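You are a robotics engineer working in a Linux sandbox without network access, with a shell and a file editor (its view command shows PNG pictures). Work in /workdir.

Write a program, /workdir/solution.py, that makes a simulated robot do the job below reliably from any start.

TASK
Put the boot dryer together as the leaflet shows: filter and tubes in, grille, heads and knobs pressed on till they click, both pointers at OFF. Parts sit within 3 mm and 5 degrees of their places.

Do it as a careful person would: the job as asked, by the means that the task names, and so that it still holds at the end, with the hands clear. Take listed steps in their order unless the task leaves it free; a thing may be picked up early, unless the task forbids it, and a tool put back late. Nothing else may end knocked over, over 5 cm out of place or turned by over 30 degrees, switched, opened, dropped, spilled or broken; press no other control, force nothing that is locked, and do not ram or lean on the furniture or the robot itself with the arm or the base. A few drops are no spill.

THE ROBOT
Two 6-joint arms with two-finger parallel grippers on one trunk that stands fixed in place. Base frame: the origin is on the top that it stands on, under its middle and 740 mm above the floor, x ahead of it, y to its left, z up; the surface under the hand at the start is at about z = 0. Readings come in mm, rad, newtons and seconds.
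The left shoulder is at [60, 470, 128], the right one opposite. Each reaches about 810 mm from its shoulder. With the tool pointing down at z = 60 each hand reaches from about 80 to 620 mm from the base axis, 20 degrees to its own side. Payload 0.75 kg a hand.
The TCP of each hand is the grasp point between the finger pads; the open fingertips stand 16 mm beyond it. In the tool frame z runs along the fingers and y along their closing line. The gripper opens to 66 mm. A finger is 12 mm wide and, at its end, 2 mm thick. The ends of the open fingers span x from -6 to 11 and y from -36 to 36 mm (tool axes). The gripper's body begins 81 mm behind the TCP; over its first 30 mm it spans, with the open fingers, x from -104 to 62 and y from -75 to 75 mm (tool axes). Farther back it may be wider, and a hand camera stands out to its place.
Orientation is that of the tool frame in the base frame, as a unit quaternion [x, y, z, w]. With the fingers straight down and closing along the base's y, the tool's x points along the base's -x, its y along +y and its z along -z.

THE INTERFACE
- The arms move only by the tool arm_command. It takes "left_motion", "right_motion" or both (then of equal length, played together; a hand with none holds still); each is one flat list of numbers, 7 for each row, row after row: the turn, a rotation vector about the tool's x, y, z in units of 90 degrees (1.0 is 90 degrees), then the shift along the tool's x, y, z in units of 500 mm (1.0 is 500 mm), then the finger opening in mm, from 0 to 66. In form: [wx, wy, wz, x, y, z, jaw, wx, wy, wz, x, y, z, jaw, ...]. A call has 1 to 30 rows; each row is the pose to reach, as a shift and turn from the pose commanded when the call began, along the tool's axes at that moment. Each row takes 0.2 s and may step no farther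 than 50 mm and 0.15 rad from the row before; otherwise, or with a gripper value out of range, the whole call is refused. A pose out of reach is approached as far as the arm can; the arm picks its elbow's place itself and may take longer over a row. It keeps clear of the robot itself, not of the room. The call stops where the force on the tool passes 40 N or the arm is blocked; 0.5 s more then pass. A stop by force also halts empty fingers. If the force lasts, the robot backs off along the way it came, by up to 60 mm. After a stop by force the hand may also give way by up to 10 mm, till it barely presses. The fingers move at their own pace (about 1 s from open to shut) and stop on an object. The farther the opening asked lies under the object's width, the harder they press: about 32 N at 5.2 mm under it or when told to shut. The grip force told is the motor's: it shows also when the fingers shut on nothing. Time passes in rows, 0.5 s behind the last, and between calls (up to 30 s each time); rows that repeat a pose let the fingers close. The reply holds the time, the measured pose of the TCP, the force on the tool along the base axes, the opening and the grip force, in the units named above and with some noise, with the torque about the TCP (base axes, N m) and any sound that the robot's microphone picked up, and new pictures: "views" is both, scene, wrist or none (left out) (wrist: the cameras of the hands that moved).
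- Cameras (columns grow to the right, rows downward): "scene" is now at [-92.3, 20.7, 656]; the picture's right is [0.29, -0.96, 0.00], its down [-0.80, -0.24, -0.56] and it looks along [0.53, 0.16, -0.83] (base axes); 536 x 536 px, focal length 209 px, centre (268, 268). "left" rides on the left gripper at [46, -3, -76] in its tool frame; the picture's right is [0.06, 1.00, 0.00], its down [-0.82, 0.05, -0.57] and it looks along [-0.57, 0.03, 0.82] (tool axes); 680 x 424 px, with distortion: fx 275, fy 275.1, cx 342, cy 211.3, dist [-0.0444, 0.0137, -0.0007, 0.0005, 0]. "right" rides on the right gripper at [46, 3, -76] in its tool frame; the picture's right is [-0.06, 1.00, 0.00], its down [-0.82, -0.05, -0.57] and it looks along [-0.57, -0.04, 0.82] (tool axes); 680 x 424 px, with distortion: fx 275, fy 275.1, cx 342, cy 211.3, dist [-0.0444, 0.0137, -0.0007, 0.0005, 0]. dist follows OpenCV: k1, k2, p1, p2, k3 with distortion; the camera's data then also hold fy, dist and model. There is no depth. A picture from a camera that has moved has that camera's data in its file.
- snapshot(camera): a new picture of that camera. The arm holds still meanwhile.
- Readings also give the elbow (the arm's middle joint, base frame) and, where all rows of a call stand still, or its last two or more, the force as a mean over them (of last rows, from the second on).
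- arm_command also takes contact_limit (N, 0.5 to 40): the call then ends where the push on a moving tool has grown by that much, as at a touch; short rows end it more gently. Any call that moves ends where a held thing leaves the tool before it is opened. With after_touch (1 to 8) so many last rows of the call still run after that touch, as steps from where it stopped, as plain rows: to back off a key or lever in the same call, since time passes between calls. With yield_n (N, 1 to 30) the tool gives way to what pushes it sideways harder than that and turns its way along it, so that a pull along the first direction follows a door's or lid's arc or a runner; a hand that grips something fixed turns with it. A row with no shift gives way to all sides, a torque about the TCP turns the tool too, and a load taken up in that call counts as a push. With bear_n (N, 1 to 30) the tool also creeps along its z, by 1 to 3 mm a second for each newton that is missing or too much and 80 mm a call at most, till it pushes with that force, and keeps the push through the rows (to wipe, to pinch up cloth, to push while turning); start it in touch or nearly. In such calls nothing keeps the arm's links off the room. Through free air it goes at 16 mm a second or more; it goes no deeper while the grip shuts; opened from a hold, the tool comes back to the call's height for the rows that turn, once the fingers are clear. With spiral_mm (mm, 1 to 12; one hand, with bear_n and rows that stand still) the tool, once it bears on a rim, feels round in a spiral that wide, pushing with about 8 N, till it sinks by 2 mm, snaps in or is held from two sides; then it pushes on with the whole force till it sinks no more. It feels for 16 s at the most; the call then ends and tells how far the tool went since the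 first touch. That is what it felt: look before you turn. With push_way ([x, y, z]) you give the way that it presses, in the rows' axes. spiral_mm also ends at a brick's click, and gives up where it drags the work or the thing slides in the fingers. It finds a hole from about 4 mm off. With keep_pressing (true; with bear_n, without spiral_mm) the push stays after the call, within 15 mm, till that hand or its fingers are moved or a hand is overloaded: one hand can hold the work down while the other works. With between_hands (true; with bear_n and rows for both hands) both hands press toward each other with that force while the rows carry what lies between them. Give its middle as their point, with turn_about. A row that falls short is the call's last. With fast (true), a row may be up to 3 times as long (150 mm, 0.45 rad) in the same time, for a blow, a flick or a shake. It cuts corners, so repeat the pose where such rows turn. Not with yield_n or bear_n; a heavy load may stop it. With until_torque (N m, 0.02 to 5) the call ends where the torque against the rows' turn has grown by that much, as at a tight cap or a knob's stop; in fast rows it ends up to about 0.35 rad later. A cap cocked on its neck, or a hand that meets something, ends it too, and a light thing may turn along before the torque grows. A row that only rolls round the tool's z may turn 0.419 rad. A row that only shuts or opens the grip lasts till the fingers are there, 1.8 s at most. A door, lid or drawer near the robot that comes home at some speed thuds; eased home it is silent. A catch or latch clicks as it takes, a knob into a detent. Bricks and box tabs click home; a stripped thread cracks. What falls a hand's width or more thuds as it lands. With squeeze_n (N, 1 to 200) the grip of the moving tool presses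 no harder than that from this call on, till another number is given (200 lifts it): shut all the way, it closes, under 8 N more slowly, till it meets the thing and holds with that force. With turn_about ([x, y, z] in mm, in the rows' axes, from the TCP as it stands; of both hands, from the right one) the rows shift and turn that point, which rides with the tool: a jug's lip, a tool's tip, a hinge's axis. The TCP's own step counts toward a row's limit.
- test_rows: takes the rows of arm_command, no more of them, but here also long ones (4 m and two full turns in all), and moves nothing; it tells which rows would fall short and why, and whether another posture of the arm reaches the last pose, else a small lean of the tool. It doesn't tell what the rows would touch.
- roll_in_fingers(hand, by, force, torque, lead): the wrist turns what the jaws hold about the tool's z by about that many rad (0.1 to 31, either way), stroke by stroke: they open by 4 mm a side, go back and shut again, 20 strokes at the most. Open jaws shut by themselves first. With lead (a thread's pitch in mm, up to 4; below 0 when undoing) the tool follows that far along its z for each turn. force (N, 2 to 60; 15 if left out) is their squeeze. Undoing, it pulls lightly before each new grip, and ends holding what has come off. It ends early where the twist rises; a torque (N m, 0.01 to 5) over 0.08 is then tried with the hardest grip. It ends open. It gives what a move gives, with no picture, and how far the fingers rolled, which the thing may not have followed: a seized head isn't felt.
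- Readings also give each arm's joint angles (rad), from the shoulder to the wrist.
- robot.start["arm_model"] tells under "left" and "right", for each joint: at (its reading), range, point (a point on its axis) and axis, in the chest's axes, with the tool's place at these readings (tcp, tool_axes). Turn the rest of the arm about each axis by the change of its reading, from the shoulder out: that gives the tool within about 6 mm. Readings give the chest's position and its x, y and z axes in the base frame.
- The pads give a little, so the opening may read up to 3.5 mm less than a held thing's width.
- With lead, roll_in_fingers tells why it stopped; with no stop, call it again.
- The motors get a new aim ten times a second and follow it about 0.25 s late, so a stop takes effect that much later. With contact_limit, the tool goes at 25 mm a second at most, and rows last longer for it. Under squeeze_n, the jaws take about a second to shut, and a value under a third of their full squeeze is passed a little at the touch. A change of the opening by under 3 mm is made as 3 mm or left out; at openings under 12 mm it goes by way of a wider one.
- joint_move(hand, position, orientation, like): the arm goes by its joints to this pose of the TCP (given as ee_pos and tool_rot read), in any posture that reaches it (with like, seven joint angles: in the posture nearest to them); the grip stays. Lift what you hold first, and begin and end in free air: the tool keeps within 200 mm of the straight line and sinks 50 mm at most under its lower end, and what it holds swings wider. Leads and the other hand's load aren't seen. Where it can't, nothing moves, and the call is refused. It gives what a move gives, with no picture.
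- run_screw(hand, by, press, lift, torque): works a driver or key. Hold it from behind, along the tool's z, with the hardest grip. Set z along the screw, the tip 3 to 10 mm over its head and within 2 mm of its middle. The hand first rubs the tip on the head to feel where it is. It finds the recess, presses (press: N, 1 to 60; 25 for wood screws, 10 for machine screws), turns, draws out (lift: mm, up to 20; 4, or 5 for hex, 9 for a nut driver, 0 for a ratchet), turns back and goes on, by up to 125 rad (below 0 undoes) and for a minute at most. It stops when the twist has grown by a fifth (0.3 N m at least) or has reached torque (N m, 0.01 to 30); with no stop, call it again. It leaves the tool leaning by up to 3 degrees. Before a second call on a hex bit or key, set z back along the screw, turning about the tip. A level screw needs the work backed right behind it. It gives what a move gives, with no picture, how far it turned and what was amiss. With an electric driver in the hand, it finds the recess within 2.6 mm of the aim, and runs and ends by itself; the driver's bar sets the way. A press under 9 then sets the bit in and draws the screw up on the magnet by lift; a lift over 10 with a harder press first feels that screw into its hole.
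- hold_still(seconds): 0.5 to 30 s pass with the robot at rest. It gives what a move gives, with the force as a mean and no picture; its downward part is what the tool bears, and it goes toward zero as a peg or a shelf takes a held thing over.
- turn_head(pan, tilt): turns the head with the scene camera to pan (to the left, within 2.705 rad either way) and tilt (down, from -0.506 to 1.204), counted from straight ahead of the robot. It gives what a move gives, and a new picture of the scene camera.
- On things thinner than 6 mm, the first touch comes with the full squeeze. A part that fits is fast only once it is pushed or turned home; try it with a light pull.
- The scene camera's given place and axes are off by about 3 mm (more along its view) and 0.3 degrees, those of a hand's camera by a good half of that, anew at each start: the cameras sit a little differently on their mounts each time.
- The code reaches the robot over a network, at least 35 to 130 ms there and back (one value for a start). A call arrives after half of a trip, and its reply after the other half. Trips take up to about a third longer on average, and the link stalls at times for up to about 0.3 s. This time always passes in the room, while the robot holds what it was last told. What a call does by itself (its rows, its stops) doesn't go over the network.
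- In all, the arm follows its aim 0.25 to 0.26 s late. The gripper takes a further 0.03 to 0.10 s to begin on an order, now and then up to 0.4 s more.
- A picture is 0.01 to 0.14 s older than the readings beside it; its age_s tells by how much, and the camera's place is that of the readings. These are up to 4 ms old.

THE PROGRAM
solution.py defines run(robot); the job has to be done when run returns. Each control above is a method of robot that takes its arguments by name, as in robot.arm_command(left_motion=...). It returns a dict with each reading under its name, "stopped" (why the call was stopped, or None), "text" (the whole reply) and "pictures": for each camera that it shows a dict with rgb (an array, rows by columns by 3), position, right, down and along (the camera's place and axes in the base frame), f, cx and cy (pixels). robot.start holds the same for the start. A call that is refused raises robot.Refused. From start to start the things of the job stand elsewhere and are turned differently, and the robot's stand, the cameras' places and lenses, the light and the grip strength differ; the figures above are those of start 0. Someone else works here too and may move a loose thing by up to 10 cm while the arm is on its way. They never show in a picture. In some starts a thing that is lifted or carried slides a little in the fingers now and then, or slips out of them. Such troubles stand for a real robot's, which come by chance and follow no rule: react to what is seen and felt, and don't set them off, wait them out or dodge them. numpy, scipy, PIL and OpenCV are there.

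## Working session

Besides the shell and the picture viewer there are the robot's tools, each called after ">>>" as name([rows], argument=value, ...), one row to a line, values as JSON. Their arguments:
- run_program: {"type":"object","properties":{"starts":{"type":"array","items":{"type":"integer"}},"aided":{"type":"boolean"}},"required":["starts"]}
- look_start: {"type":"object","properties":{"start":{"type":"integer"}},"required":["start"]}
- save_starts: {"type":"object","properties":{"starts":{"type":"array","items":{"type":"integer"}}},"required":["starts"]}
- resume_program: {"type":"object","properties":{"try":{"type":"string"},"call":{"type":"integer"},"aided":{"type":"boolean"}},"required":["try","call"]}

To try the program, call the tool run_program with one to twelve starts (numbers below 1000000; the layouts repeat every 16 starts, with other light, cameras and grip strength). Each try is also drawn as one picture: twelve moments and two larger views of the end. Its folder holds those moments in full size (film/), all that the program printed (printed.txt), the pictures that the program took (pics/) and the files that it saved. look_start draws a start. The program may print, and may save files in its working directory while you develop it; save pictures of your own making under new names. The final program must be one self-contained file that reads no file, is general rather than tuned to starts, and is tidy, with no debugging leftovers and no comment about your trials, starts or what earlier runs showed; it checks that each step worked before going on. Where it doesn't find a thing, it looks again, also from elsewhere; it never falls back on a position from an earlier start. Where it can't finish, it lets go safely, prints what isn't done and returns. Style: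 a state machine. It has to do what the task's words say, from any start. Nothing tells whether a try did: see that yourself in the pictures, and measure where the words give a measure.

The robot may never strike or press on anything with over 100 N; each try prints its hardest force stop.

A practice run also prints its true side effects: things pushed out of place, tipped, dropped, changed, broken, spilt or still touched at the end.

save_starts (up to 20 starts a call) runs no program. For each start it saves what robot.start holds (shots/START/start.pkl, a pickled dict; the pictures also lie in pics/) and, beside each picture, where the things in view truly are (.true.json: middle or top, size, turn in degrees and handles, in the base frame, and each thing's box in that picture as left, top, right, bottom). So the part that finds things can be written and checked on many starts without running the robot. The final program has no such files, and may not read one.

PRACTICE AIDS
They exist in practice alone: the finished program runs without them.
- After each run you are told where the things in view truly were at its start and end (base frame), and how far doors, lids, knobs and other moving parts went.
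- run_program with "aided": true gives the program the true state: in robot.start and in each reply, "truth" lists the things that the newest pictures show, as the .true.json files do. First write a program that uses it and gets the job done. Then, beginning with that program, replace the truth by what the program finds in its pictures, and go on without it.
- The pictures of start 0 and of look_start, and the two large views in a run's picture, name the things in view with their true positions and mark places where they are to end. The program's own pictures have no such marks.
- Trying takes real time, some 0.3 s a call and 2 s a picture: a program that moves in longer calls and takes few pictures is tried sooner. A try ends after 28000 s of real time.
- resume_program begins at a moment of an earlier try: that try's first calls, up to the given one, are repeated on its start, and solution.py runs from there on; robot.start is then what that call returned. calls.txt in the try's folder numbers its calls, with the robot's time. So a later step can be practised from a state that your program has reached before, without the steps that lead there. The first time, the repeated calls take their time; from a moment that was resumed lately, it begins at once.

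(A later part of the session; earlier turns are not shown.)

```bash
cd /workdir && cat src/c_vision.py src/d_finding.py
```

```text
# ---------------------------------------------------------------- pictures

FINGER_OUTLINE = np.array([[10.5, -0.3, 17.5], [10.5, 3, 17.5], [22.5, 28, -39], [25, 28, -46], [25, 90, -46],
                           [-24, 90, -62], [-22, 0.8, -60], [-2, -0.3, 12]])


class View:
    """A picture with its lens. Its pose is the camera's: x to the right, y down, z along the view."""

    def __init__(self, picture):
        self.rgb = cv2.GaussianBlur(np.asarray(picture["rgb"], np.float32), (0, 0), 0.6)
        self.size = np.array(self.rgb.shape[1::-1])
        self.focal = np.array([picture["f"], picture.get("fy", picture["f"])])
        self.centre = np.array([picture["cx"], picture["cy"]])
        self.lens = np.array(picture.get("dist", np.zeros(5)))
        axes = Rotation.from_matrix(np.array([picture["right"], picture["down"], picture["along"]]).T)
        self.pose = make_pose(axes.as_matrix(), picture["position"])
        self.covered = np.zeros(self.rgb.shape[:2], np.uint8)
        self.blockers = []

    def pixels(self, points):
        """Projects points that are given in the camera's frame."""
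        flat = np.clip(points[..., :2] / np.maximum(points[..., 2:], 1.0), -4, 4)
        x, y = flat[..., 0], flat[..., 1]
        k1, k2, p1, p2 = self.lens[:4]
        square = np.minimum(x * x + y * y, 2.5)
        radial = 1 + k1 * square + k2 * square ** 2
        bent = np.stack([x * radial + 2 * p1 * x * y + p2 * (square + 2 * x * x),
                         y * radial + 2 * p2 * x * y + p1 * (square + 2 * y * y)], -1)
        return bent * self.focal + self.centre

    def project(self, points):
        return self.pixels(apply(inverse(self.pose), points))

    def cover_fingers(self, mount, gap):
        for side in (-1, 1):
            outline = (FINGER_OUTLINE + (0, gap / 2, 0)) * (1, side, 1)
            dense = np.vstack([np.linspace(a, b, 8) for a, b in zip(outline, np.roll(outline, -1, 0))])
            cv2.fillPoly(self.covered, [np.round(self.pixels(apply(inverse(mount), dense))).astype(np.int32)], 1)
        self.covered = cv2.dilate(self.covered, np.ones((9, 9), np.uint8))

    def hull(self, points):
        """A mask of the pixels that the convex hull of the points fills."""
        local = apply(inverse(self.pose), points)
        mask = np.zeros_like(self.covered)
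        if (local[:, 2] > 20).sum() > 2:
            cv2.fillConvexPoly(mask, cv2.convexHull(np.round(self.pixels(local[local[:, 2] > 20])).astype(np.int32)), 1)
        return mask

    def lookup(self, image, pixels):
        index = np.clip(np.round(pixels).astype(int), 0, self.size - 1)
        return image[index[..., 1], index[..., 0]]

    def sample(self, image, pixels):
        grid = pixels.reshape(len(pixels), -1, 2).astype(np.float32)
        values = cv2.remap(image, grid[..., 0], grid[..., 1], cv2.INTER_LINEAR, borderMode=cv2.BORDER_REPLICATE)
        return values.reshape(pixels.shape[:-1] + image.shape[2:])

    def shows(self, pixels):
        inside = ((pixels > 3) & (pixels < self.size - 4)).all(-1)
        return inside & (self.lookup(self.covered, pixels) == 0)


def hidden_by(solids, points, eye, growth):
    """Which points lie behind one of the upright cylinders (x, y, radius, bottom, top), seen from the eye."""
    ray = eye - points
    rise = np.where(np.abs(ray[:, 2]) < 1e-6, 1e-6, ray[:, 2])
    run = np.maximum((ray[:, :2] ** 2).sum(1), 1e-9)
    hidden = np.zeros(len(points), bool)
    for x, y, radius, bottom, top in solids:
        ends = np.sort([(bottom - growth - points[:, 2]) / rise, (top + growth - points[:, 2]) / rise], 0)
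        offset = points[:, :2] - (x, y)
        first, last = np.maximum(ends[0], 0), np.minimum(ends[1], 1)
        share = np.clip(-(offset * ray[:, :2]).sum(1) / run, first, np.maximum(first, last))
        hidden |= (first < last) & (np.linalg.norm(offset + share[:, None] * ray[:, :2], axis=1) < radius + growth)
    return hidden


def in_sight(view, thing, points):
    """Which of the points, given in the base frame, no other known thing hides."""
    clear = np.ones(len(points), bool)
    for other in view.blockers:
        if other is not thing:
            local = inverse(other.pose)
            own, eye = apply(local, points), apply(local, view.pose[:3, 3])
            clear &= ~hidden_by(other.kind.solids, own, eye, 1.0)
            if other.kind is HOUSING:
                with np.errstate(divide="ignore", invalid="ignore"):
                    ends = np.sort([(HOUSING.LOW - own) / (eye - own), (HOUSING.HIGH - own) / (eye - own)], 0)
                clear &= np.maximum(ends[0].max(1), 0.02) > np.minimum(ends[1].min(1), 1)
    return clear


class Outline:
    """The visible edges of a thing at a trial pose, as they fall into a picture."""

    def __init__(self, view, thing, pose):
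        local = inverse(view.pose) @ pose
        eye = inverse(local)[:3, 3]
        edges = thing.kind.edges(eye)
        edges = edges[~hidden_by(thing.kind.solids, edges[:, :3], eye, -0.05)]
        pixels = view.pixels(apply(local, edges[:, :3]))
        edges = edges[view.shows(pixels) & in_sight(view, thing, apply(pose, edges[:, :3]))]
        points = edges[:, :3]
        self.pixels = view.pixels(apply(local, points))

        def flow(directions):
            return (view.pixels(apply(local, points + 0.01 * directions)) - self.pixels) / 0.01

        self.along = unit(flow(edges[:, 3:6]))
        self.normal = self.along[:, ::-1] * (-1, 1)
        self.polarity = np.sign((flow(edges[:, 6:]) * self.normal).sum(1))
        self.flow = np.stack([flow(axis) for axis in np.eye(3)]
                             + [flow(np.cross(axis, points) / 100) * 100 for axis in np.eye(3)], -1)

    def strength(self, steps):
        """How strong an edge of the expected sort each colour step across the outline is."""
        polarity = self.polarity.reshape((-1,) + (1,) * (steps.ndim - 2))
        return np.where(polarity == 0, np.sqrt((steps ** 2).mean(-1)), np.maximum(polarity * steps.mean(-1), 0))

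    def profiles(self, view, reach):
        """The edge strength on a short line across each sample, in half pixels."""
        offsets = np.arange(-reach - 1, reach + 1.1, 0.5)
        line = self.pixels[:, None] + self.normal[:, None] * offsets[:, None]
        colours = sum(view.sample(view.rgb, line + aside * self.along[:, None]) for aside in (-1, 0, 1)) / 3
        strength = self.strength(colours[:, 2:] - colours[:, :-2])
        return offsets[1:-1], strength * view.shows(line[:, 1:-1])


@dataclass
class Fit:
    twist: np.ndarray
    covariance: np.ndarray
    matched: float
    count: int
    score: float


def rough_poses(view, thing, covariance):
    """A few twists within the uncertainty that lay the thing's outline on edges of the picture."""
    outline = Outline(view, thing, thing.pose)
    if len(outline.pixels) < 12:
        return []
    root = np.linalg.cholesky(covariance)
    doubt = np.sqrt(((outline.flow @ root) ** 2).sum((1, 2)).mean())
    starts = [np.zeros(6)]
    if doubt < 2:
        return starts
    smooth = cv2.GaussianBlur(view.rgb, (0, 0), min(2.2, 0.7 + doubt / 8))
    slopes = [cv2.Sobel(smooth, -1, *order) / 8 * (view.covered == 0)[..., None] for order in ((1, 0), (0, 1))]
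    random = np.random.default_rng(0)

    def rate(draws):
        pixels = outline.pixels[:, None] + np.einsum("nij,kj->nki", outline.flow, draws @ root.T)
        steps = sum(view.lookup(slopes[i], pixels) * outline.normal[:, i, None, None] for i in (0, 1))
        strength = outline.strength(steps)
        return (strength / (strength + 2.5)).mean(0) - 0.002 * (draws ** 2).sum(1)

    draws = random.normal(size=(int(min(5000, 400 + 12 * doubt ** 2)), 6)) * 1.4
    rating = rate(draws)
    for _ in range(3):
        best = draws[rating.argmax()]
        for scale in (4, 2):
            near = best + random.normal(size=(120, 6)) * min(0.7, scale / doubt)
            near[0] = best
            best = near[rate(near).argmax()]
        starts.append(root @ best)
        apart = np.abs(outline.flow[::6] @ root @ (draws - best).T).max(1).mean(0)
        rating[apart < 4] = -1
    return starts


def refine_pose(view, thing, covariance, twist):
    prior = inverse(covariance)
    for width in (2.5, 1.2, 0.7):
        outline = Outline(view, thing, thing.pose @ from_twist(twist))
        count = len(outline.pixels)
        if count < 12:
            return None
        offsets, strength = outline.profiles(view, math.ceil(2.5 * width))
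        before, middle, after = strength[:, :-2], strength[:, 1:-1], strength[:, 2:]
        peaks = np.where((middle >= before) & (middle > after) & (middle > 1.5), middle / (middle + 5), 0)
        places = offsets[1:-1] + 0.25 * (before - after) / np.minimum(before - 2 * middle + after, -1e-6)
        jacobian = np.einsum("ni,nij->nj", outline.normal, outline.flow)
        step, rows = np.zeros(6), np.arange(count)
        for _ in range(5):
            misses = np.where(peaks > 0, places, 99) - (jacobian @ step)[:, None]
            support = peaks / (1 + (misses / width) ** 2) ** 2
            chosen = support.argmax(1)
            weight, miss = support[rows, chosen], misses[rows, chosen]
            information = jacobian.T @ (jacobian * weight[:, None])
            step += np.linalg.solve(information + prior, jacobian.T @ (weight * miss) - prior @ (twist + step))
        twist = to_twist(from_twist(twist) @ from_twist(step))
    matched = float(((np.abs(miss) < 0.8) & (peaks[rows, chosen] > 0.3)).mean())
    score = (weight.sum() - 0.5 * twist @ prior @ twist) / (count + 20)
    return Fit(twist, inverse(information + prior), matched, count, score)


def fit_thing(view, thing, covariance):
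    """The twist that takes the thing's pose to where the picture shows it, or None if it is out of view."""
    fits = [refine_pose(view, thing, covariance, start) for start in rough_poses(view, thing, covariance)]
    return max((fit for fit in fits if fit), key=lambda fit: fit.score, default=None)


def pointer_angle(view, knob):
    """The way that the stripe on a knob points, in the knob's frame, or None if it doesn't show."""
    def green(angles, along, across):
        points = np.c_[grid(along, across), np.full(len(along) * len(across), knob.kind.height + 0.4)]
        pixels = view.project(apply(knob.pose, points @ spin(2, -angles)[:, :3, :3]))
        return view.sample(view.rgb, pixels)[..., 1] * (1 if knob.kind.colour == "red" else -1)

    angles, along, across = np.arange(0, 360, 2) * DEG, np.linspace(5.5, 13, 12), np.linspace(-3.5, 3.5, 29)
    rays = green(angles, along, [-1, 0, 1]).mean(1)
    plain, angle = np.median(rays), angles[rays.argmax()]
    if rays.max() - plain < 20:
        return None
    stripe = green(np.array([angle]), along, across).reshape(len(along), -1) - plain
    weight = np.maximum(stripe - 0.4 * stripe.max(1, keepdims=True), 1e-6)
    return angle + math.atan(np.polyfit(along, weight @ across / weight.sum(1), 1)[0])


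# ---------------------------------------------------------------- finding things

def ramp(values, start, end):
    return np.clip((values - start) / (end - start), 0, 1)


def placed(spots, heights=0.0):
    """Poses on the table for rows of (x, y, heading)."""
    poses = spin(2, spots[:, 2])
    poses[:, :2, 3], poses[:, 2, 3] = spots[:, :2], heights
    return poses


def resting(kind, lying):
    """A part's pose over the point that it rests on."""
    return shift(z=kind.radius) @ spin(1, math.pi / 2) @ shift(z=-kind.height / 2) if lying else np.eye(4)


def support(points, dryer):
    """The height of what lies under each point: the dryer's deck or the table."""
    own = apply(inverse(dryer.pose), points)[..., :2]
    return np.where(((own > HOUSING.LOW[:2]) & (own < HOUSING.HIGH[:2])).all(-1), HOUSING.DECK, 0.0)


def silhouette(view, thing):
    if thing.kind is LEAFLET:
        return view.hull(apply(thing.pose, LEAFLET.sheet([-215, 215], [-5, 310])))
    return np.max([view.hull(apply(thing.pose, np.vstack([circle(x, y, radius + 1.5, z, 16)[:, :3] for z in heights])))
                   for x, y, radius, *heights in thing.kind.solids], 0)


class Finder:
    """Finds things in a picture by their outlines and by how their colours stand out from the table's."""
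    TABLE = grid(np.arange(-50, 560, 12), np.arange(-350, 500, 12), [0])

    def __init__(self, view, known):
        self.view = view
        view.blockers = list(known)
        self.taken = np.max([view.covered] + [silhouette(view, thing) for thing in known], 0)
        self.dryer = next((thing for thing in known if thing.kind is HOUSING), None)
        housing = deck = np.zeros_like(self.taken)
        if self.dryer:
            corners = apply(self.dryer.pose, grid(*zip(HOUSING.LOW - 3, HOUSING.HIGH + 3)))
            housing, deck = view.hull(corners), view.hull(corners[1::2]) & (self.taken == 0)

        red, green, blue = np.moveaxis(np.log((view.rgb + 8) / (330 - view.rgb)), -1, 0)
        self.over_deck = green - (np.median(green[deck > 0]) if deck.any() else 0)
        tones = np.stack([blue - red, green - (red + blue) / 2, green], -1)
        pixels = view.project(self.TABLE)
        pixels = pixels[view.shows(pixels) & (view.lookup(self.taken | housing, pixels) == 0)]
        tones -= np.median(view.lookup(tones, pixels) if len(pixels) else tones.reshape(-1, 3), 0)
        plain = np.float32((np.abs(tones) < (0.15, 0.06, 0.7)).all(-1) & (self.taken | housing == 0))[..., None]
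        tones -= cv2.GaussianBlur(tones * plain, (0, 0), 20) / (cv2.GaussianBlur(plain, (0, 0), 20)[..., None] + 0.02)
        self.tones = tones * np.float32((2, 2, 1))

        cool, green, light = np.moveaxis(tones, -1, 0)
        neutral = ramp(cool, 0.07, 0.2) * ramp(cool, 1.25, 1.0) * ramp(green, 0.25, 0.12)
        self.maps = {"white": neutral * np.where(housing, ramp(self.over_deck, 0.1, 0.45), ramp(light, -1.5, -1.0)),
                     "black": neutral * np.where(housing, ramp(self.over_deck, -0.3, -0.6), ramp(light, -0.35, -0.65)),
                     "grey": neutral * ramp(cool, 0.35, 0.5) * ramp(light - cool, -0.4, -0.65),
                     "paper": neutral * (1 - housing),
                     "blue": ramp(cool, 0.8, 1.2) * ramp(green, 0.25, 0.1),
                     "teal": ramp(cool, 0.5, 0.9) * ramp(green, 0.12, 0.28),
                     "red": ramp(cool, -0.2, -0.5) * ramp(green, -0.25, -0.5),
                     "orange": ramp(cool, -0.1, -0.3) * ramp(green, -0.6, -0.4)}

    def claim(self, thing):
        """Takes a thing's pixels out of the search for others."""
        self.taken |= silhouette(self.view, thing)
        self.view.blockers.append(thing)

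    def share(self, colour, pixels, unknown):
        """The mean likeness to a colour over each row of pixels. Those that tell nothing count less, as unknown."""
        free = self.view.shows(pixels) & (self.view.lookup(self.taken, pixels) == 0)
        return np.average(np.where(free, self.view.lookup(self.maps[colour], pixels), unknown), -1, 0.4 + 0.6 * free)

    def contrast(self, first, second):
        step = np.linalg.norm(self.view.lookup(self.tones, first) - self.view.lookup(self.tones, second), axis=-1)
        return np.where(self.view.shows(first) & self.view.shows(second), step / (step + 0.25), 0.3)

    def darkness(self, spots, around):
        light = [self.view.lookup(self.tones[..., 2], pixels).mean(-1) for pixels in (spots, around)]
        return np.where(self.view.shows(spots).all(-1), ramp(light[1] - light[0], 0, 0.7), 0.3)

    def vacant(self, seat):
        """Whether the black mouth of the collar round a tube's seat shows."""
        pixels = self.view.project(apply(seat, circle(0, 0, 6, 21, 4)[:, :3]))
        return self.view.shows(pixels).all() and self.view.lookup(self.over_deck, pixels).mean() < -1.0

    def marks(self, poses, points):
        return self.view.project(np.einsum("nij,kj->nki", poses[:, :3, :3], points) + poses[:, None, :3, 3])

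    def rate_dryer(self, poses):
        rim = np.vstack([grid(np.linspace(-140, 140, 7), [-90, 86]), grid([-160, 160], np.linspace(-70, 70, 4))])
        out = np.sign(rim) * (np.abs(rim) > (150, 80))
        deck = self.share("grey", self.marks(poses, np.c_[rim - 8 * out, np.full(len(rim), 66)]), 0.6)
        beyond = np.minimum(*[self.share("grey", self.marks(poses, np.c_[rim + 8 * out, np.full(len(rim), z)])[..., None, :], 0.3)
                              for z in (0, 66)])
        plain = self.marks(poses, np.array([(x, y, 66) for x in (-110, 110) for y in (-70, 60)]))
        sockets = [self.darkness(self.marks(poses, circle(x, y, inner - 8, top - 4, 4)[:, :3]), plain)
                   for x, y, _, inner, top in HOUSING.COLLARS[:4]]
        return 0.7 * (deck - beyond.mean(1)) + 0.3 * np.mean(sockets, 0)

    def rate_leaflet(self, poses):
        inner, outer = ([LEAFLET.sheet([-210 - by, 210 + by], np.linspace(20, 290, 8)),
                         LEAFLET.sheet(np.linspace(-190, 190, 8), [-by, 306 + by])] for by in (-7, 7))
        inner, outer = self.marks(poses, np.vstack(inner)), self.marks(poses, np.vstack(outer))
        panel = self.darkness(self.marks(poses, LEAFLET.sheet([45, 105, 165], [50, 75])),
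                              self.marks(poses, LEAFLET.sheet([-170, -20, 195], [50, 75])))
        facing = ((self.view.pose[:3, 3] - poses[:, :3, 3]) * poses[:, :3, 1]).sum(1) < 0
        return facing * (0.4 * self.share("paper", inner, 0.7) - 0.2 * self.share("paper", outer, 0.4)
                         + 0.5 * self.contrast(inner, outer).mean(1) + 0.2 * panel)

    def rate_part(self, kind, poses):
        view, axis = self.view, poses[:, None, :3, 2]
        sight = view.pose[:3, 3] - (poses[:, None, :3, 3] + axis * kind.height / 2)
        margin = np.maximum(1.5 * np.linalg.norm(sight, axis=-1, keepdims=True) / view.focal[0], 2.5)
        sight = unit(sight)
        across = unit(np.cross(axis, sight) + 1e-6 * poses[:, None, :3, 0])
        along, steep = np.cross(sight, across), (axis * sight).sum(-1, keepdims=True)
        arc = np.linspace(0, math.pi, 7)[1:-1]
        sides = np.linspace(0.12, 0.88, 2 + int(kind.height // 20)) * kind.height
        angles = np.r_[arc, -arc, 0 * sides, 0 * sides + math.pi][:, None]
        heights = np.r_[0 * arc + kind.height, 0 * arc, sides, sides][:, None]
        radii = np.interp(heights, *np.array(kind.profile).T[::-1])
        middle = poses[:, None, :3, 3] + axis * heights
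        rim = middle + radii * (np.cos(angles) * across + np.sin(angles) * np.abs(steep) * along)
        out = unit(np.cos(angles) * np.maximum(np.abs(steep), 0.3) * across + np.sin(angles) * along)
        inner, outer = view.project(rim - margin * out), view.project(rim + margin * out)
        core = view.project(poses[:, None, :3, 3] + axis * sides[:, None])
        fill = self.share(kind.colour, np.concatenate([inner, core], 1), 0.5)
        rating = fill * (0.6 + 0.5 * self.contrast(inner, outer).mean(1)) - 0.4 * self.share(kind.colour, outer, 0.2)
        if kind.bore:
            mouth = self.darkness(self.marks(poses, circle(0, 0, 2, kind.height, 3)[:, :3]), core)
            rating += np.where(axis[:, 0, 2] > 0.5, 0.3 * (mouth - 0.7), 0)
        return rating

    @staticmethod
    def peaks(rate, spots, steps, count):
        """Up to that many spots (x, y, heading) that are rated best in their neighbourhoods, with their ratings."""
        if not len(spots):
            return
        ratings = np.concatenate([rate(batch) for batch in np.array_split(spots, 1 + len(spots) // 4000)])
        nudges = np.unique(grid(*[(-step, 0, step) for step in steps]), axis=0)
        for _ in range(count):
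            if ratings.max() < 0.3:
                return
            near = np.hypot(*(spots[:, :2] - spots[ratings.argmax(), :2]).T) < 3 * steps[0]
            best = spots[near][np.argsort(-ratings[near])[:8]]
            ratings[near] = 0
            for scale in (0.6, 0.4, 0.25, 0.12):
                trials = best[:, None] + nudges * scale
                finer = rate(trials.reshape(-1, 3)).reshape(len(best), -1)
                best = trials[np.arange(len(best)), finer.argmax(1)]
            yield best[finer.max(1).argmax()], finer.max()

    def seeds(self, colour, step, headings, middle, centre, reach):
        """The spots within reach of the centre whose middle, a function of the spots, shows the colour."""
        span = np.arange(-reach, reach + 1, step)
        spots = grid(span, span, [0])
        spots = spots[np.hypot(*spots.T[:2]) <= reach] + (*centre, 0)
        spots = spots[self.share(colour, self.view.project(middle(spots))[:, None], 0) > 0.3]
        return (spots[:, None] + np.outer(headings, UP)).reshape(-1, 3)

    def best_pose(self, rate, spots, least):
        spot, rating = max(self.peaks(lambda spots: rate(placed(spots)), spots, (16, 16, 8 * DEG), 6),
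                           key=lambda peak: peak[1], default=(None, 0))
        return placed(spot[None])[0] if rating > least else None

    def find_dryer(self, centre, reach, headings):
        """The dryer's pose, or None."""
        spots = self.seeds("grey", 16, headings, lambda spots: spots + HOUSING.DECK * UP, centre, reach)
        pose = self.best_pose(self.rate_dryer, spots, 0.4)
        if pose is not None:
            fit = fit_thing(self.view, Thing(HOUSING, pose), spread(5, 5, 0.1, 0.001, 0.001, 0.025))
            if fit and fit.matched > 0.55:
                return pose @ from_twist(fit.twist)
        return None

    def find_leaflet(self, centre, reach):
        """The leaflet's pose, or None."""
        span = np.arange(-reach, reach + 1, 16)
        return self.best_pose(self.rate_leaflet, grid(span + centre[0], span + centre[1], np.arange(0, 360, 8) * DEG), 0.68)

    def proposals(self, kind, lying, centre, reach):
        """Parts of a kind that may be there by their colour, each with the score of its edges."""
        def poses(spots):
            return placed(spots, support(spots * (1, 1, 0), self.dryer)) @ resting(kind, lying)

        spots = self.seeds(kind.colour, 7, np.arange(0, 180, 12 if lying else 180) * DEG,
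                           lambda spots: (poses(spots) @ (0, 0, kind.height / 2, 1))[:, :3], centre, reach)
        doubt = spread(0.3, 2, 2, 0.02, 0.002, 0.002) if lying else spread(2, 2, 0.3, 0.002, 0.002, 0.002)
        for spot, _ in self.peaks(lambda spots: self.rate_part(kind, poses(spots)), spots, (7, 7, lying * 12 * DEG), 5):
            for pose in poses(spot + np.outer((0, math.pi)[:1 + lying], UP)):
                part = Thing(kind, pose)
                fit = refine_pose(self.view, part, doubt, np.zeros(6))
                if fit:
                    yield part, fit.score - 0.05 * lying

    def find_parts(self, kinds, centre, reach, least):
        """Those of the wanted parts that show well enough within reach of the centre, the best match first."""
        wanted, found = list(kinds), []
        trials = [trial for kind in dict.fromkeys(kinds) for lying in (False, True)
                  for trial in self.proposals(kind, lying, centre, reach)]
        while trials:
            ratings = [edges + self.rate_part(part.kind, part.pose[None])[0] for part, edges in trials]
            if max(ratings) < least:
                break
            part = trials[np.argmax(ratings)][0]
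            part.rating = max(ratings)
            found.append(part)
            wanted.remove(part.kind)
            self.claim(part)
            trials = [trial for trial in trials if trial[0].kind in wanted]
        return found
```

```bash
cd /workdir && cat src/e_arm.py src/f_plan.py
```

```text
# ---------------------------------------------------------------- where the hands truly are

class Calibration:
    """A Kalman filter over the errors of both arms and the poses of the dryer and of the part being watched.

    An arm's errors are its joint offsets, its sag, a shift of its base, its camera's mount, and a rest that
    fades as the hand travels.
    """
    REST = np.array([0.6] * 3 + [0.25 * DEG] * 3)
    ARM = np.r_[0.012, 0.012, 0.02, 0.05, 0.05, 0.05, 0.005, 0.012, 0.012, 0.012, 5, 5, 3, 1.2, 1.2, 1.5,
                0.004, 0.004, 0.004, REST]
    SLOTS = {"left": slice(0, 25), "right": slice(25, 50), "dryer": slice(50, 56), "part": slice(56, 62)}

    def __init__(self):
        self.state = np.zeros(62)
        self.covariance = spread(*self.ARM, *self.ARM, *np.ones(12))
        self.watched = {}

    def true_pose(self, arm, q, errors=None):
        errors = self.state[self.SLOTS[arm.side]] if errors is None else errors
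        tool = arm.kinematics.forward(q + self.joint_errors(arm, q, errors))
        return moved(tool, errors[10:13]) @ from_twist(errors[13:19] + errors[19:])

    @staticmethod
    def joint_errors(arm, q, errors):
        return errors[:6] + np.r_[0, errors[6:10] * arm.kinematics.gravity(q), 0]

    def readings_for(self, arm, pose):
        errors = self.state[self.SLOTS[arm.side]]
        true = q = arm.kinematics.solve(moved(pose @ inverse(from_twist(errors[13:19] + errors[19:])), -errors[10:13]))
        for _ in range(2):
            q = true - self.joint_errors(arm, q, errors)
        return q

    def travelled(self, arm, distance):
        rest = np.arange(62)[self.SLOTS[arm.side]][19:]
        kept = math.exp(-distance / 300)
        self.state[rest] *= kept
        self.covariance[rest] *= kept
        self.covariance[:, rest] *= kept
        self.covariance[rest, rest] += (1 - kept ** 2) * self.REST ** 2

    def forget(self, arm):
        self.reset(arm.side, spread(*self.ARM))

    def watch(self, slot, thing, covariance):
        """Starts afresh on a thing whose pose is known that well."""
        self.watched[slot] = thing
        self.reset(slot, covariance)

    def reset(self, slot, covariance):
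        span = self.SLOTS[slot]
        self.state[span] = 0
        self.covariance[span] = 0
        self.covariance[:, span] = 0
        self.covariance[span, span] = covariance

    def loosen(self, slot, covariance):
        self.covariance[self.SLOTS[slot], self.SLOTS[slot]] += covariance

    def expectation(self, arm, slot):
        """How the errors show as a twist of the watched thing, seen from the hand, and how large that may be."""
        span, pose = self.SLOTS[arm.side], self.watched[slot].pose
        errors = self.state[span]
        back = inverse(pose) @ self.true_pose(arm, arm.q)
        jacobian = np.zeros((6, 62))
        jacobian[:, self.SLOTS[slot]] = np.eye(6)
        jacobian[:, span] = np.array([to_twist(back @ inverse(self.true_pose(arm, arm.q, errors + nudge)) @ pose)
                                      for nudge in np.eye(25) * 1e-4]).T / 1e-4
        return jacobian, jacobian @ self.covariance @ jacobian.T

    def update(self, jacobian, expected, fit):
        gain = self.covariance @ jacobian.T @ inverse(expected)
        self.state += gain @ fit.twist
        self.covariance -= gain @ (expected - fit.covariance) @ gain.T
        self.covariance = (self.covariance + self.covariance.T) / 2
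        for slot, thing in self.watched.items():
            thing.pose = thing.pose @ from_twist(self.state[self.SLOTS[slot]])
            self.state[self.SLOTS[slot]] = 0


# ---------------------------------------------------------------- moving an arm

OPEN = 66.0
PAD = 8.0


class Hindered(Exception):
    """The work can't go on as planned."""


class Slipped(Hindered):
    """The held part has left the fingers."""


class Arm:
    """One arm. Its soft joints trail the command by their sag and by their friction, which both are allowed for."""
    SAG = np.array([0, 0.008, 0, 0, 0.004, 0])
    FRICTION = np.array([0.0025, 0.008, 0.005, 0.001, 0.002, 0.002])
    STIFFNESS = np.array([270, 270, 270, 90, 90, 90]) * 1000.0

    def __init__(self, robot, side, calibration):
        self.robot, self.side, self.calibration = robot, side, calibration
        start = robot.start
        self.kinematics = Kinematics(start["arm_model"][side], np.round(start["chest position"]))
        self.q = None
        self.read(start)
        self.command = self.reading.copy()
        self.drag = np.zeros(6)
        self.jaw = min(self.gap, OPEN)
        self.clicked = self.calibrated = False
        self.rest = self.kinematics.solve(shift(300, self.kinematics.shoulder[1] * 1.1, 350) @ spin(1, math.pi))
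        self.view = View(start["pictures"][side])
        self.mount = inverse(self.reading) @ self.view.pose

    def read(self, reply):
        side, before = self.side, self.q
        self.reading = make_pose(Rotation.from_quat(reply[side + "_tool_rot"]).as_matrix(), reply[side + "_ee_pos"])
        self.q = self.kinematics.solve(self.reading)
        self.gap = reply[side + "_finger_gap"]
        self.force = np.array(reply[side + "_contact_force"])
        if before is not None:
            self.calibration.travelled(self, 1 + np.abs(self.q - before) @ (300, 300, 300, 100, 100, 50))

    @property
    def pose(self):
        return self.calibration.true_pose(self, self.q)

    @property
    def parked(self):
        return np.abs(self.q - self.rest).max() < 0.2

    def play(self, poses, **options):
        """Commands the poses, one for each row, in the readings' own frame."""
        for first in range(0, len(poses), 30):
            batch, rows = poses[first:first + 30], []
            for pose in batch:
                twist = to_twist(inverse(self.command) @ pose)
                rows += [*(twist[3:] / (math.pi / 2)), *(twist[:3] / 500), self.jaw]
            reply = self.robot.arm_command(**{self.side + "_motion": [float(value) for value in rows]}, **options)
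            self.read(reply)
            self.clicked |= any("snap" in line for line in reply["text"].splitlines() if line.startswith("heard"))
            for change in np.diff(self.kinematics.solve(np.array([self.command, *batch])), axis=0):
                self.drag = np.clip(self.drag + change, -self.FRICTION, self.FRICTION)
            self.command = self.reading.copy() if "now the measured one" in reply["text"] else batch[-1]
            if reply["stopped"] and "left the tool" in reply["stopped"]:
                raise Slipped("the part slipped out of the fingers")
            if reply["stopped"] and not options.get("bear_n"):
                raise Hindered(f"the {self.side} arm was stopped: {reply['stopped']}")

    def glide(self, goal, step=20.0, rest=1):
        """Takes the command along a straight line."""
        twist = to_twist(inverse(self.command) @ goal)
        count = max(1, math.ceil(max(np.linalg.norm(twist[:3]) / step, np.linalg.norm(twist[3:]) / 0.1)))
        self.play([self.command @ from_twist(twist * (row + 1) / count) for row in range(count)] + [goal] * rest)

    def travel(self, route):
        """Runs through joint readings on straight lines in joint space, easing in and out at each."""
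        poses, start = [], self.kinematics.solve(self.command)
        for goal in route:
            goal, count = goal - self.SAG + self.FRICTION * np.sign(goal - start), 1
            while True:
                share = np.linspace(0, 1, count + 1)
                share -= 0.6 * np.sin(2 * math.pi * share) / (2 * math.pi)
                leg = self.kinematics.forward(start + share[:, None] * (goal - start))
                steps = inverse(leg[:-1]) @ leg[1:]
                if (np.linalg.norm(steps[:, :3, 3], axis=1).max() < 40 and np.abs(goal - start).max() / count < 0.12
                        and Rotation.from_matrix(steps[:, :3, :3]).magnitude().max() < 0.14):
                    break
                count += 1
            poses += [*leg[1:], leg[-1]]
            start = goal
        self.play(poses)

    def trail_toward(self, pose):
        """How far the joints will trail their command on the way to a true pose."""
        way = self.calibration.readings_for(self, pose) - self.q
        turnover = (self.FRICTION * np.sign(way) - self.drag) * np.minimum(np.abs(way) / 0.005, 1)
        return self.kinematics.solve(self.command) - self.q + turnover

    def move(self, pose, step=20.0):
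        """Moves through free air to a true pose."""
        self.glide(self.kinematics.forward(self.calibration.readings_for(self, pose) + self.trail_toward(pose)), step)

    def settle(self, pose, point, across, tries=5):
        """Moves to a true pose and corrects till a point of the tool's frame is that near its place, sideways."""
        for _ in range(tries):
            self.move(pose)
            miss = apply(self.pose, point) - apply(pose, point)
            if np.hypot(*miss[:2]) < across and abs(miss[2]) < 1.5:
                break

    def push(self, pose, trail, force):
        """Aims at a true pose with the trail of free air, and leans on the joints so that the pads press straight down."""
        goal = self.calibration.readings_for(self, pose)
        heights = (self.kinematics.forward(goal + 1e-4 * np.eye(7, 6, -1)) @ (0, 0, PAD, 1))[:, 2]
        torque = -force * (heights[1:] - heights[0]) / 1e-4
        self.glide(self.kinematics.forward(goal + trail + torque / self.STIFFNESS), step=6)

    def relax(self):
        """Takes the command back to where the arm is, so that it presses on nothing."""
        self.glide(self.kinematics.forward(self.q - self.SAG), step=8)
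        self.drag[:] = 0

    def set_jaw(self, opening):
        self.jaw = opening
        self.play([self.command])

    def look(self):
        self.view = view = View(self.robot.snapshot(camera=self.side)["pictures"][self.side])
        self.reading = view.pose @ inverse(self.mount)
        self.q = self.kinematics.solve(self.reading)
        view.pose = self.pose @ self.mount
        view.cover_fingers(self.mount, self.gap)
        return view


# ---------------------------------------------------------------- planning

POST = (np.array([0.0, 0.0, 0.0]), np.array([-160.0, 0.0, 640.0]), 28.0)
POST_FOOT = (0, 0, 50, -10, 12)


def hand_balls(gap):
    """Balls (x, y, z, radius) that cover the hand. The camera guides the fingertips, so they need less room."""
    finger = [(x, gap / 2 + y, z, radius) for y, z, radius, xs in (
        (1, 15, -3, (-5, 10)), (4, 2, -1, (-5, 9)), (8, -14, 5, (-7, 9)), (14, -32, 13, (-8, 10)),
        (22, -55, 21, (-4, 4))) for x in xs]
    body = [(x, y, -96, 15) for x in (-50, -18, 15, 47) for y in (-60, -30, 0, 30, 60)]
    body += [(-89, y, -96, 15) for y in (-30, 0, 30)] + [(46, 0, -84, 14)]
    wrist = [(0, 0, -135, 48), (-60, 0, -135, 40), (0, 0, -190, 50)]
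    return np.array(finger + [(x, -y, z, radius) for x, y, z, radius in finger] + body + wrist, float)


def part_balls(kind, pose):
    angles = np.arange(8) * math.pi / 4
    heights = np.linspace(3, kind.height - 3, 2 + int(kind.height // 35))
    points = [((kind.radius - 3) * math.cos(a), (kind.radius - 3) * math.sin(a), z) for a in angles for z in heights]
    return np.c_[apply(pose, points), np.full(len(points), 4.0)]


def box_distance(excess):
    return np.linalg.norm(np.maximum(excess, 0), axis=-1) + np.minimum(excess.max(-1), 0)


def cylinder_distance(points, x, y, radius, bottom, top):
    return box_distance(np.stack([np.hypot(points[..., 0] - x, points[..., 1] - y) - radius,
                                  np.abs(points[..., 2] - (bottom + top) / 2) - (top - bottom) / 2], -1))


def rod_distance(points, start, end, radius):
    axis = end - start
    share = np.clip(((points - start) * axis).sum(-1) / (axis ** 2).sum(-1), 0, 1)
    return np.linalg.norm(points - start - share[..., None] * axis, axis=-1) - radius


def thing_distance(points, thing):
    own = apply(inverse(thing.pose), points)
    if thing.kind is LEAFLET:
        return LEAFLET.distance(own)
    if thing.kind is HOUSING:
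        box = box_distance(np.abs(own - (HOUSING.LOW + HOUSING.HIGH) / 2) - (HOUSING.HIGH - HOUSING.LOW) / 2)
        return np.min([box] + [cylinder_distance(own, *solid) for solid in HOUSING.solids + HOUSING.SHAFTS], 0)
    return cylinder_distance(own, 0, 0, thing.kind.radius, 0, thing.kind.height)


def grip_pose(kind, tilt, tips):
    """The tool's pose in a part's frame, leaning toward x, with the fingertips that far above the part's bottom."""
    overhang = (16 - PAD) * math.cos(tilt) + max(11 * math.sin(tilt), -6 * math.sin(tilt))
    return shift(z=tips + overhang) @ spin(1, math.pi - tilt) @ shift(z=-PAD)


def opening_for(kind):
    return min(OPEN, 2 * kind.radius + 12)


@dataclass
class Grasp:
    """An arm and its tool's pose in the frame of the part to be picked up, or a stack of such poses."""
    arm: Arm
    tool: np.ndarray
    cost: float


class Planner:
    """Finds grasps and routes that keep the arms clear of everything known. It works with true joint angles."""
    ROOM = 5.0
    STANDOFF = 70.0
    TILTS = np.array([10, 20, 0, 30, 37, 44, 50, 57, -12, 65, -25, 75, 90, -40, -55, -70, -90]) * DEG
    BEARINGS = np.arange(30) * 12 * DEG

    def __init__(self, arms, things):
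        self.arms, self.things = arms, things
        self.floor = 0.0
        self.random = np.random.default_rng(0)

    def clearance(self, arm, q, gap, load=None, between=None, without=(), parked=False):
        """The least room round the arm for each of a stack of joint vectors.

        The load is a set of balls in the tool's frame; the thing named by between may lie between the fingers.
        """
        elbow, wrist, tool = arm.kinematics.frames(q)
        shoulder, elbow, wrist = arm.kinematics.shoulder, elbow[:, None, :3, 3], wrist[:, None, :3, 3]
        balls = hand_balls(gap) if load is None else np.vstack([hand_balls(gap), load])
        hand = np.einsum("nij,kj->nki", tool[:, :3, :3], balls[:, :3]) + tool[:, None, :3, 3]
        shares = np.linspace(0.2, 1, 6)[:, None]
        points = np.concatenate([hand, shoulder + shares * (elbow - shoulder), wrist + shares * (elbow - wrist)], 1)
        radii = np.r_[balls[:, 3], np.full(12, 42.0)]

        room = np.min([points[..., 2], rod_distance(points, *POST), cylinder_distance(points, *POST_FOOT)], 0)
        for thing in self.things:
            if thing not in without:
                distance = thing_distance(points, thing)
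                if thing is between:
                    distance[:, :20] = np.inf
                room = np.minimum(room, distance)
        for other in self.arms:
            if other is not arm:
                joints = other.kinematics.frames(other.rest if parked else other.kinematics.solve(other.pose))
                corners = [other.kinematics.shoulder] + [frame[:3, 3] for frame in joints]
                for start, end, radius in zip(corners, corners[1:], (55, 55, 110)):
                    room = np.minimum(room, rod_distance(points, start, end, radius))
        own = np.min([cylinder_distance(hand, *shoulder[:2], 112, -10, 14), rod_distance(hand, shoulder, elbow, 45),
                      cylinder_distance(hand, *shoulder[:2], 78, -10, 90), hand[..., 2] - self.floor], 0)
        room[:, :len(balls)] = np.minimum(room[:, :len(balls)], own)
        return (room - radii).min(1)

    def rate(self, arm, tracks, gap, slack=0.0, **options):
        """The cost of each track (a short run of tool poses); infinite where the arm can't follow it freely."""
        q = arm.kinematics.solve(tracks)
        margin = arm.kinematics.margin(q).min(1)
        good = (margin > -0.015 * slack) & (np.abs(np.diff(q, axis=1)).max((1, 2), initial=0) < 0.9)
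        cost = np.full(len(tracks), np.inf)
        if good.any():
            q, margin = q[good], margin[good]
            room = self.clearance(arm, q.reshape(-1, 6), gap, parked=True, **options).reshape(len(q), -1).min(1)
            strain = 4 * np.maximum(0.3 - margin, 0) + 0.5 * np.abs(q[..., 3]).max(1) + 0.1 * np.abs(q[..., 5]).max(1)
            cost[good] = np.where(room > self.ROOM - slack, 30 / np.clip(room, 1, 25) + strain, np.inf)
        return cost

    def pick_costs(self, arm, part, tools):
        poses = part.pose @ tools
        tracks = np.stack([poses @ shift(z=-self.STANDOFF), poses @ shift(z=-30), poses, moved(poses, (0, 0, 45))], 1)
        level, cost = np.abs(poses[:, 2, 1]) < 0.12, np.full(len(tools), np.inf)
        cost[level] = self.rate(arm, tracks[level], OPEN, between=part)
        return cost

    def place_costs(self, arm, part, goal, tools, slack=0.0):
        poses = moved(goal, part.kind.proud * UP) @ tools
        tracks = np.stack([moved(poses, (0, 0, 65)), moved(poses, (0, 0, 30)), poses, poses @ shift(z=-50)], 1)
        level, cost = np.abs(poses[:, 2, 1]) < 0.2, np.full(len(tools), np.inf)
        cost[level] = self.rate(arm, tracks[level], opening_for(part.kind), slack, without=(part,))
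        return cost

    def holds(self, kind):
        """The ways to hold a kind of part, each from all sides."""
        holds = []
        for tilt, arm, tips in itertools.product(self.TILTS, self.arms, kind.grips):
            tool = grip_pose(kind, tilt, tips)
            foot_unseen = unit(inverse(tool @ arm.mount)[:3, 3])[2] < math.cos(37 * DEG)
            cost = 1.5 * abs(tilt - 15 * DEG) + 1.5 * (tilt < 0) + 2.5 * foot_unseen
            holds.append(Grasp(arm, spin(2, self.BEARINGS) @ tool, cost))
        return holds

    def misturn(self, part):
        """What it costs for a part to arrive turned by each of the bearings."""
        return np.abs(wrap(self.BEARINGS)) * 4 + 3 * (self.BEARINGS > 0) if part.aimed else 0 * self.BEARINGS

    def grasp(self, part, goal, holds=None):
        """The best grasp that takes the part to the goal, or None."""
        best = Grasp(None, None, np.inf)
        for hold in self.holds(part.kind) if holds is None else holds:
            cost = hold.cost + (self.pick_costs(hold.arm, part, hold.tool) if hold.cost + 2.4 < best.cost else np.inf)
            if np.min(cost) + 1.2 < best.cost:
                placing = self.place_costs(hold.arm, part, goal, hold.tool)
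                cost += [(np.roll(placing, -side) + self.misturn(part)).min() for side in range(len(placing))]
                if cost.min() < best.cost:
                    best = Grasp(hold.arm, hold.tool[cost.argmin()], cost.min())
        return best if best.arm else None

    def arrival(self, arm, part, goal, tool):
        """The turn about its axis with which the held part is best set down at the goal, or None."""
        turns = spin(2, self.BEARINGS)
        cost = self.place_costs(arm, part, goal, turns @ tool, slack=3.0) + self.misturn(part)
        return turns[cost.argmin()] if cost.min() < np.inf else None

    def rests(self, part):
        """Poses at free spots of the table where the part may be put aside, standing ones first."""
        spots = grid(np.arange(130, 460, 30), np.arange(-330, 340, 30), [20])
        room = np.min([thing_distance(spots, thing) for thing in self.things if thing is not part]
                      + [rod_distance(spots, *POST)]
                      + [cylinder_distance(spots, *arm.kinematics.shoulder[:2], 140, 0, 90) for arm in self.arms], 0)
        worth, chosen = np.minimum(room, 130) - 0.1 * np.linalg.norm(spots - part.pose[:3, 3], axis=1), []
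        for index in np.argsort(-worth):
            if room[index] > part.kind.radius + 35 and all(np.linalg.norm(spots[index] - spots[i]) > 85 for i in chosen):
                chosen.append(index)
        standing = [shift(*spots[index, :2]) for index in chosen[:8]]
        return standing + [shift(*spots[index, :2]) @ spin(2, angle) @ resting(part.kind, True)
                           for index in chosen[:4] if room[index] > part.kind.height / 2 + 30
                           for angle in np.arange(8) * math.pi / 4]

    def relay(self, part, goal=None):
        """A grasp and a rest on the table for the part, best one from which it can go on to the goal; or None."""
        holds, start = self.holds(part.kind), part.pose
        takes = [hold for hold in holds if self.pick_costs(hold.arm, part, hold.tool).min() < np.inf]
        gives = [hold for hold in holds
                 if goal is not None and self.place_costs(hold.arm, part, goal, hold.tool).min() < np.inf]
        better = None
        for rest in self.rests(part):
            grasp = self.grasp(part, rest, takes)
            if grasp:
                part.pose = rest
                onward = goal is None or self.grasp(part, goal, gives)
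                part.pose = start
                if onward:
                    return grasp, rest
                if not better and lean(rest) < lean(start) - 1:
                    better = grasp, rest
        return better

    def route(self, arm, goal, gap, load=None, without=()):
        """Joint readings that lead to the tool pose with room to spare, or None."""
        start, end = arm.kinematics.solve(arm.pose), arm.kinematics.solve(goal)
        ends = arm.kinematics.forward(np.array([start, end]))[:, :3, 3]
        snug = self.clearance(arm, np.array([start, end]), gap, load, without=without)

        def cost(first, last):
            reach = np.abs(last - first) @ (550, 550, 400, 150, 200, 100)
            q = np.linspace(first, last, 3 + int(reach / 25))
            away = np.linalg.norm(arm.kinematics.forward(q)[:, None, :3, 3] - ends, axis=-1)
            needed = np.minimum((snug - 4 + 0.25 * np.maximum(away - 15, 0)).min(1), 28)
            return reach + 150 if (self.clearance(arm, q, gap, load, without=without) > needed).all() else np.inf

        if cost(start, end) < np.inf:
            return [arm.calibration.readings_for(arm, goal)]
        exits, entries = [(0.0, start)], [(0.0, end)]
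        for attempt in range(8):
            for anchor, found, other in ((start, exits, end), (end, entries, start)):
                for via in self.detours(arm, anchor, other, attempt):
                    found.append((cost(anchor, via), via))
                found[:] = sorted((item for item in found if item[0] < np.inf), key=lambda item: item[0])
            pairs = sorted(((a + b + np.abs(p - r) @ (550, 550, 400, 150, 200, 100), i, j)
                            for i, (a, p) in enumerate(exits) for j, (b, r) in enumerate(entries)))
            tried = pairs[:40] + [pairs[k] for k in np.sort(self.random.choice(len(pairs), min(60, len(pairs)), False))]
            for _, i, j in tried:
                if cost(exits[i][1], entries[j][1]) < np.inf:
                    vias = [exits[i][1]] * (i > 0) + [entries[j][1]] * (j > 0) + [end]
                    return [arm.calibration.readings_for(arm, arm.kinematics.forward(via)) for via in vias]
        return None

    def detours(self, arm, anchor, other, attempt):
        """Postures above the anchor, straight up at first and then scattered."""
        pose = arm.kinematics.forward(anchor)
        if attempt == 0:
            vias = arm.kinematics.solve(np.array([moved(pose, (0, 0, rise)) for rise in (40, 80, 130, 190, 260)]))
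        else:
            vias = anchor + self.random.uniform(0, 0.6, (14, 1)) * (other - anchor)
            vias += self.random.normal((0, -0.3, 0, 0, 0, 0), (0.1, 0.2, 0.25, 0.1, 0.2, 0.1), (14, 6)) \
                * (0.7 + 0.2 * attempt)
        return vias[arm.kinematics.margin(vias) > 0]
```

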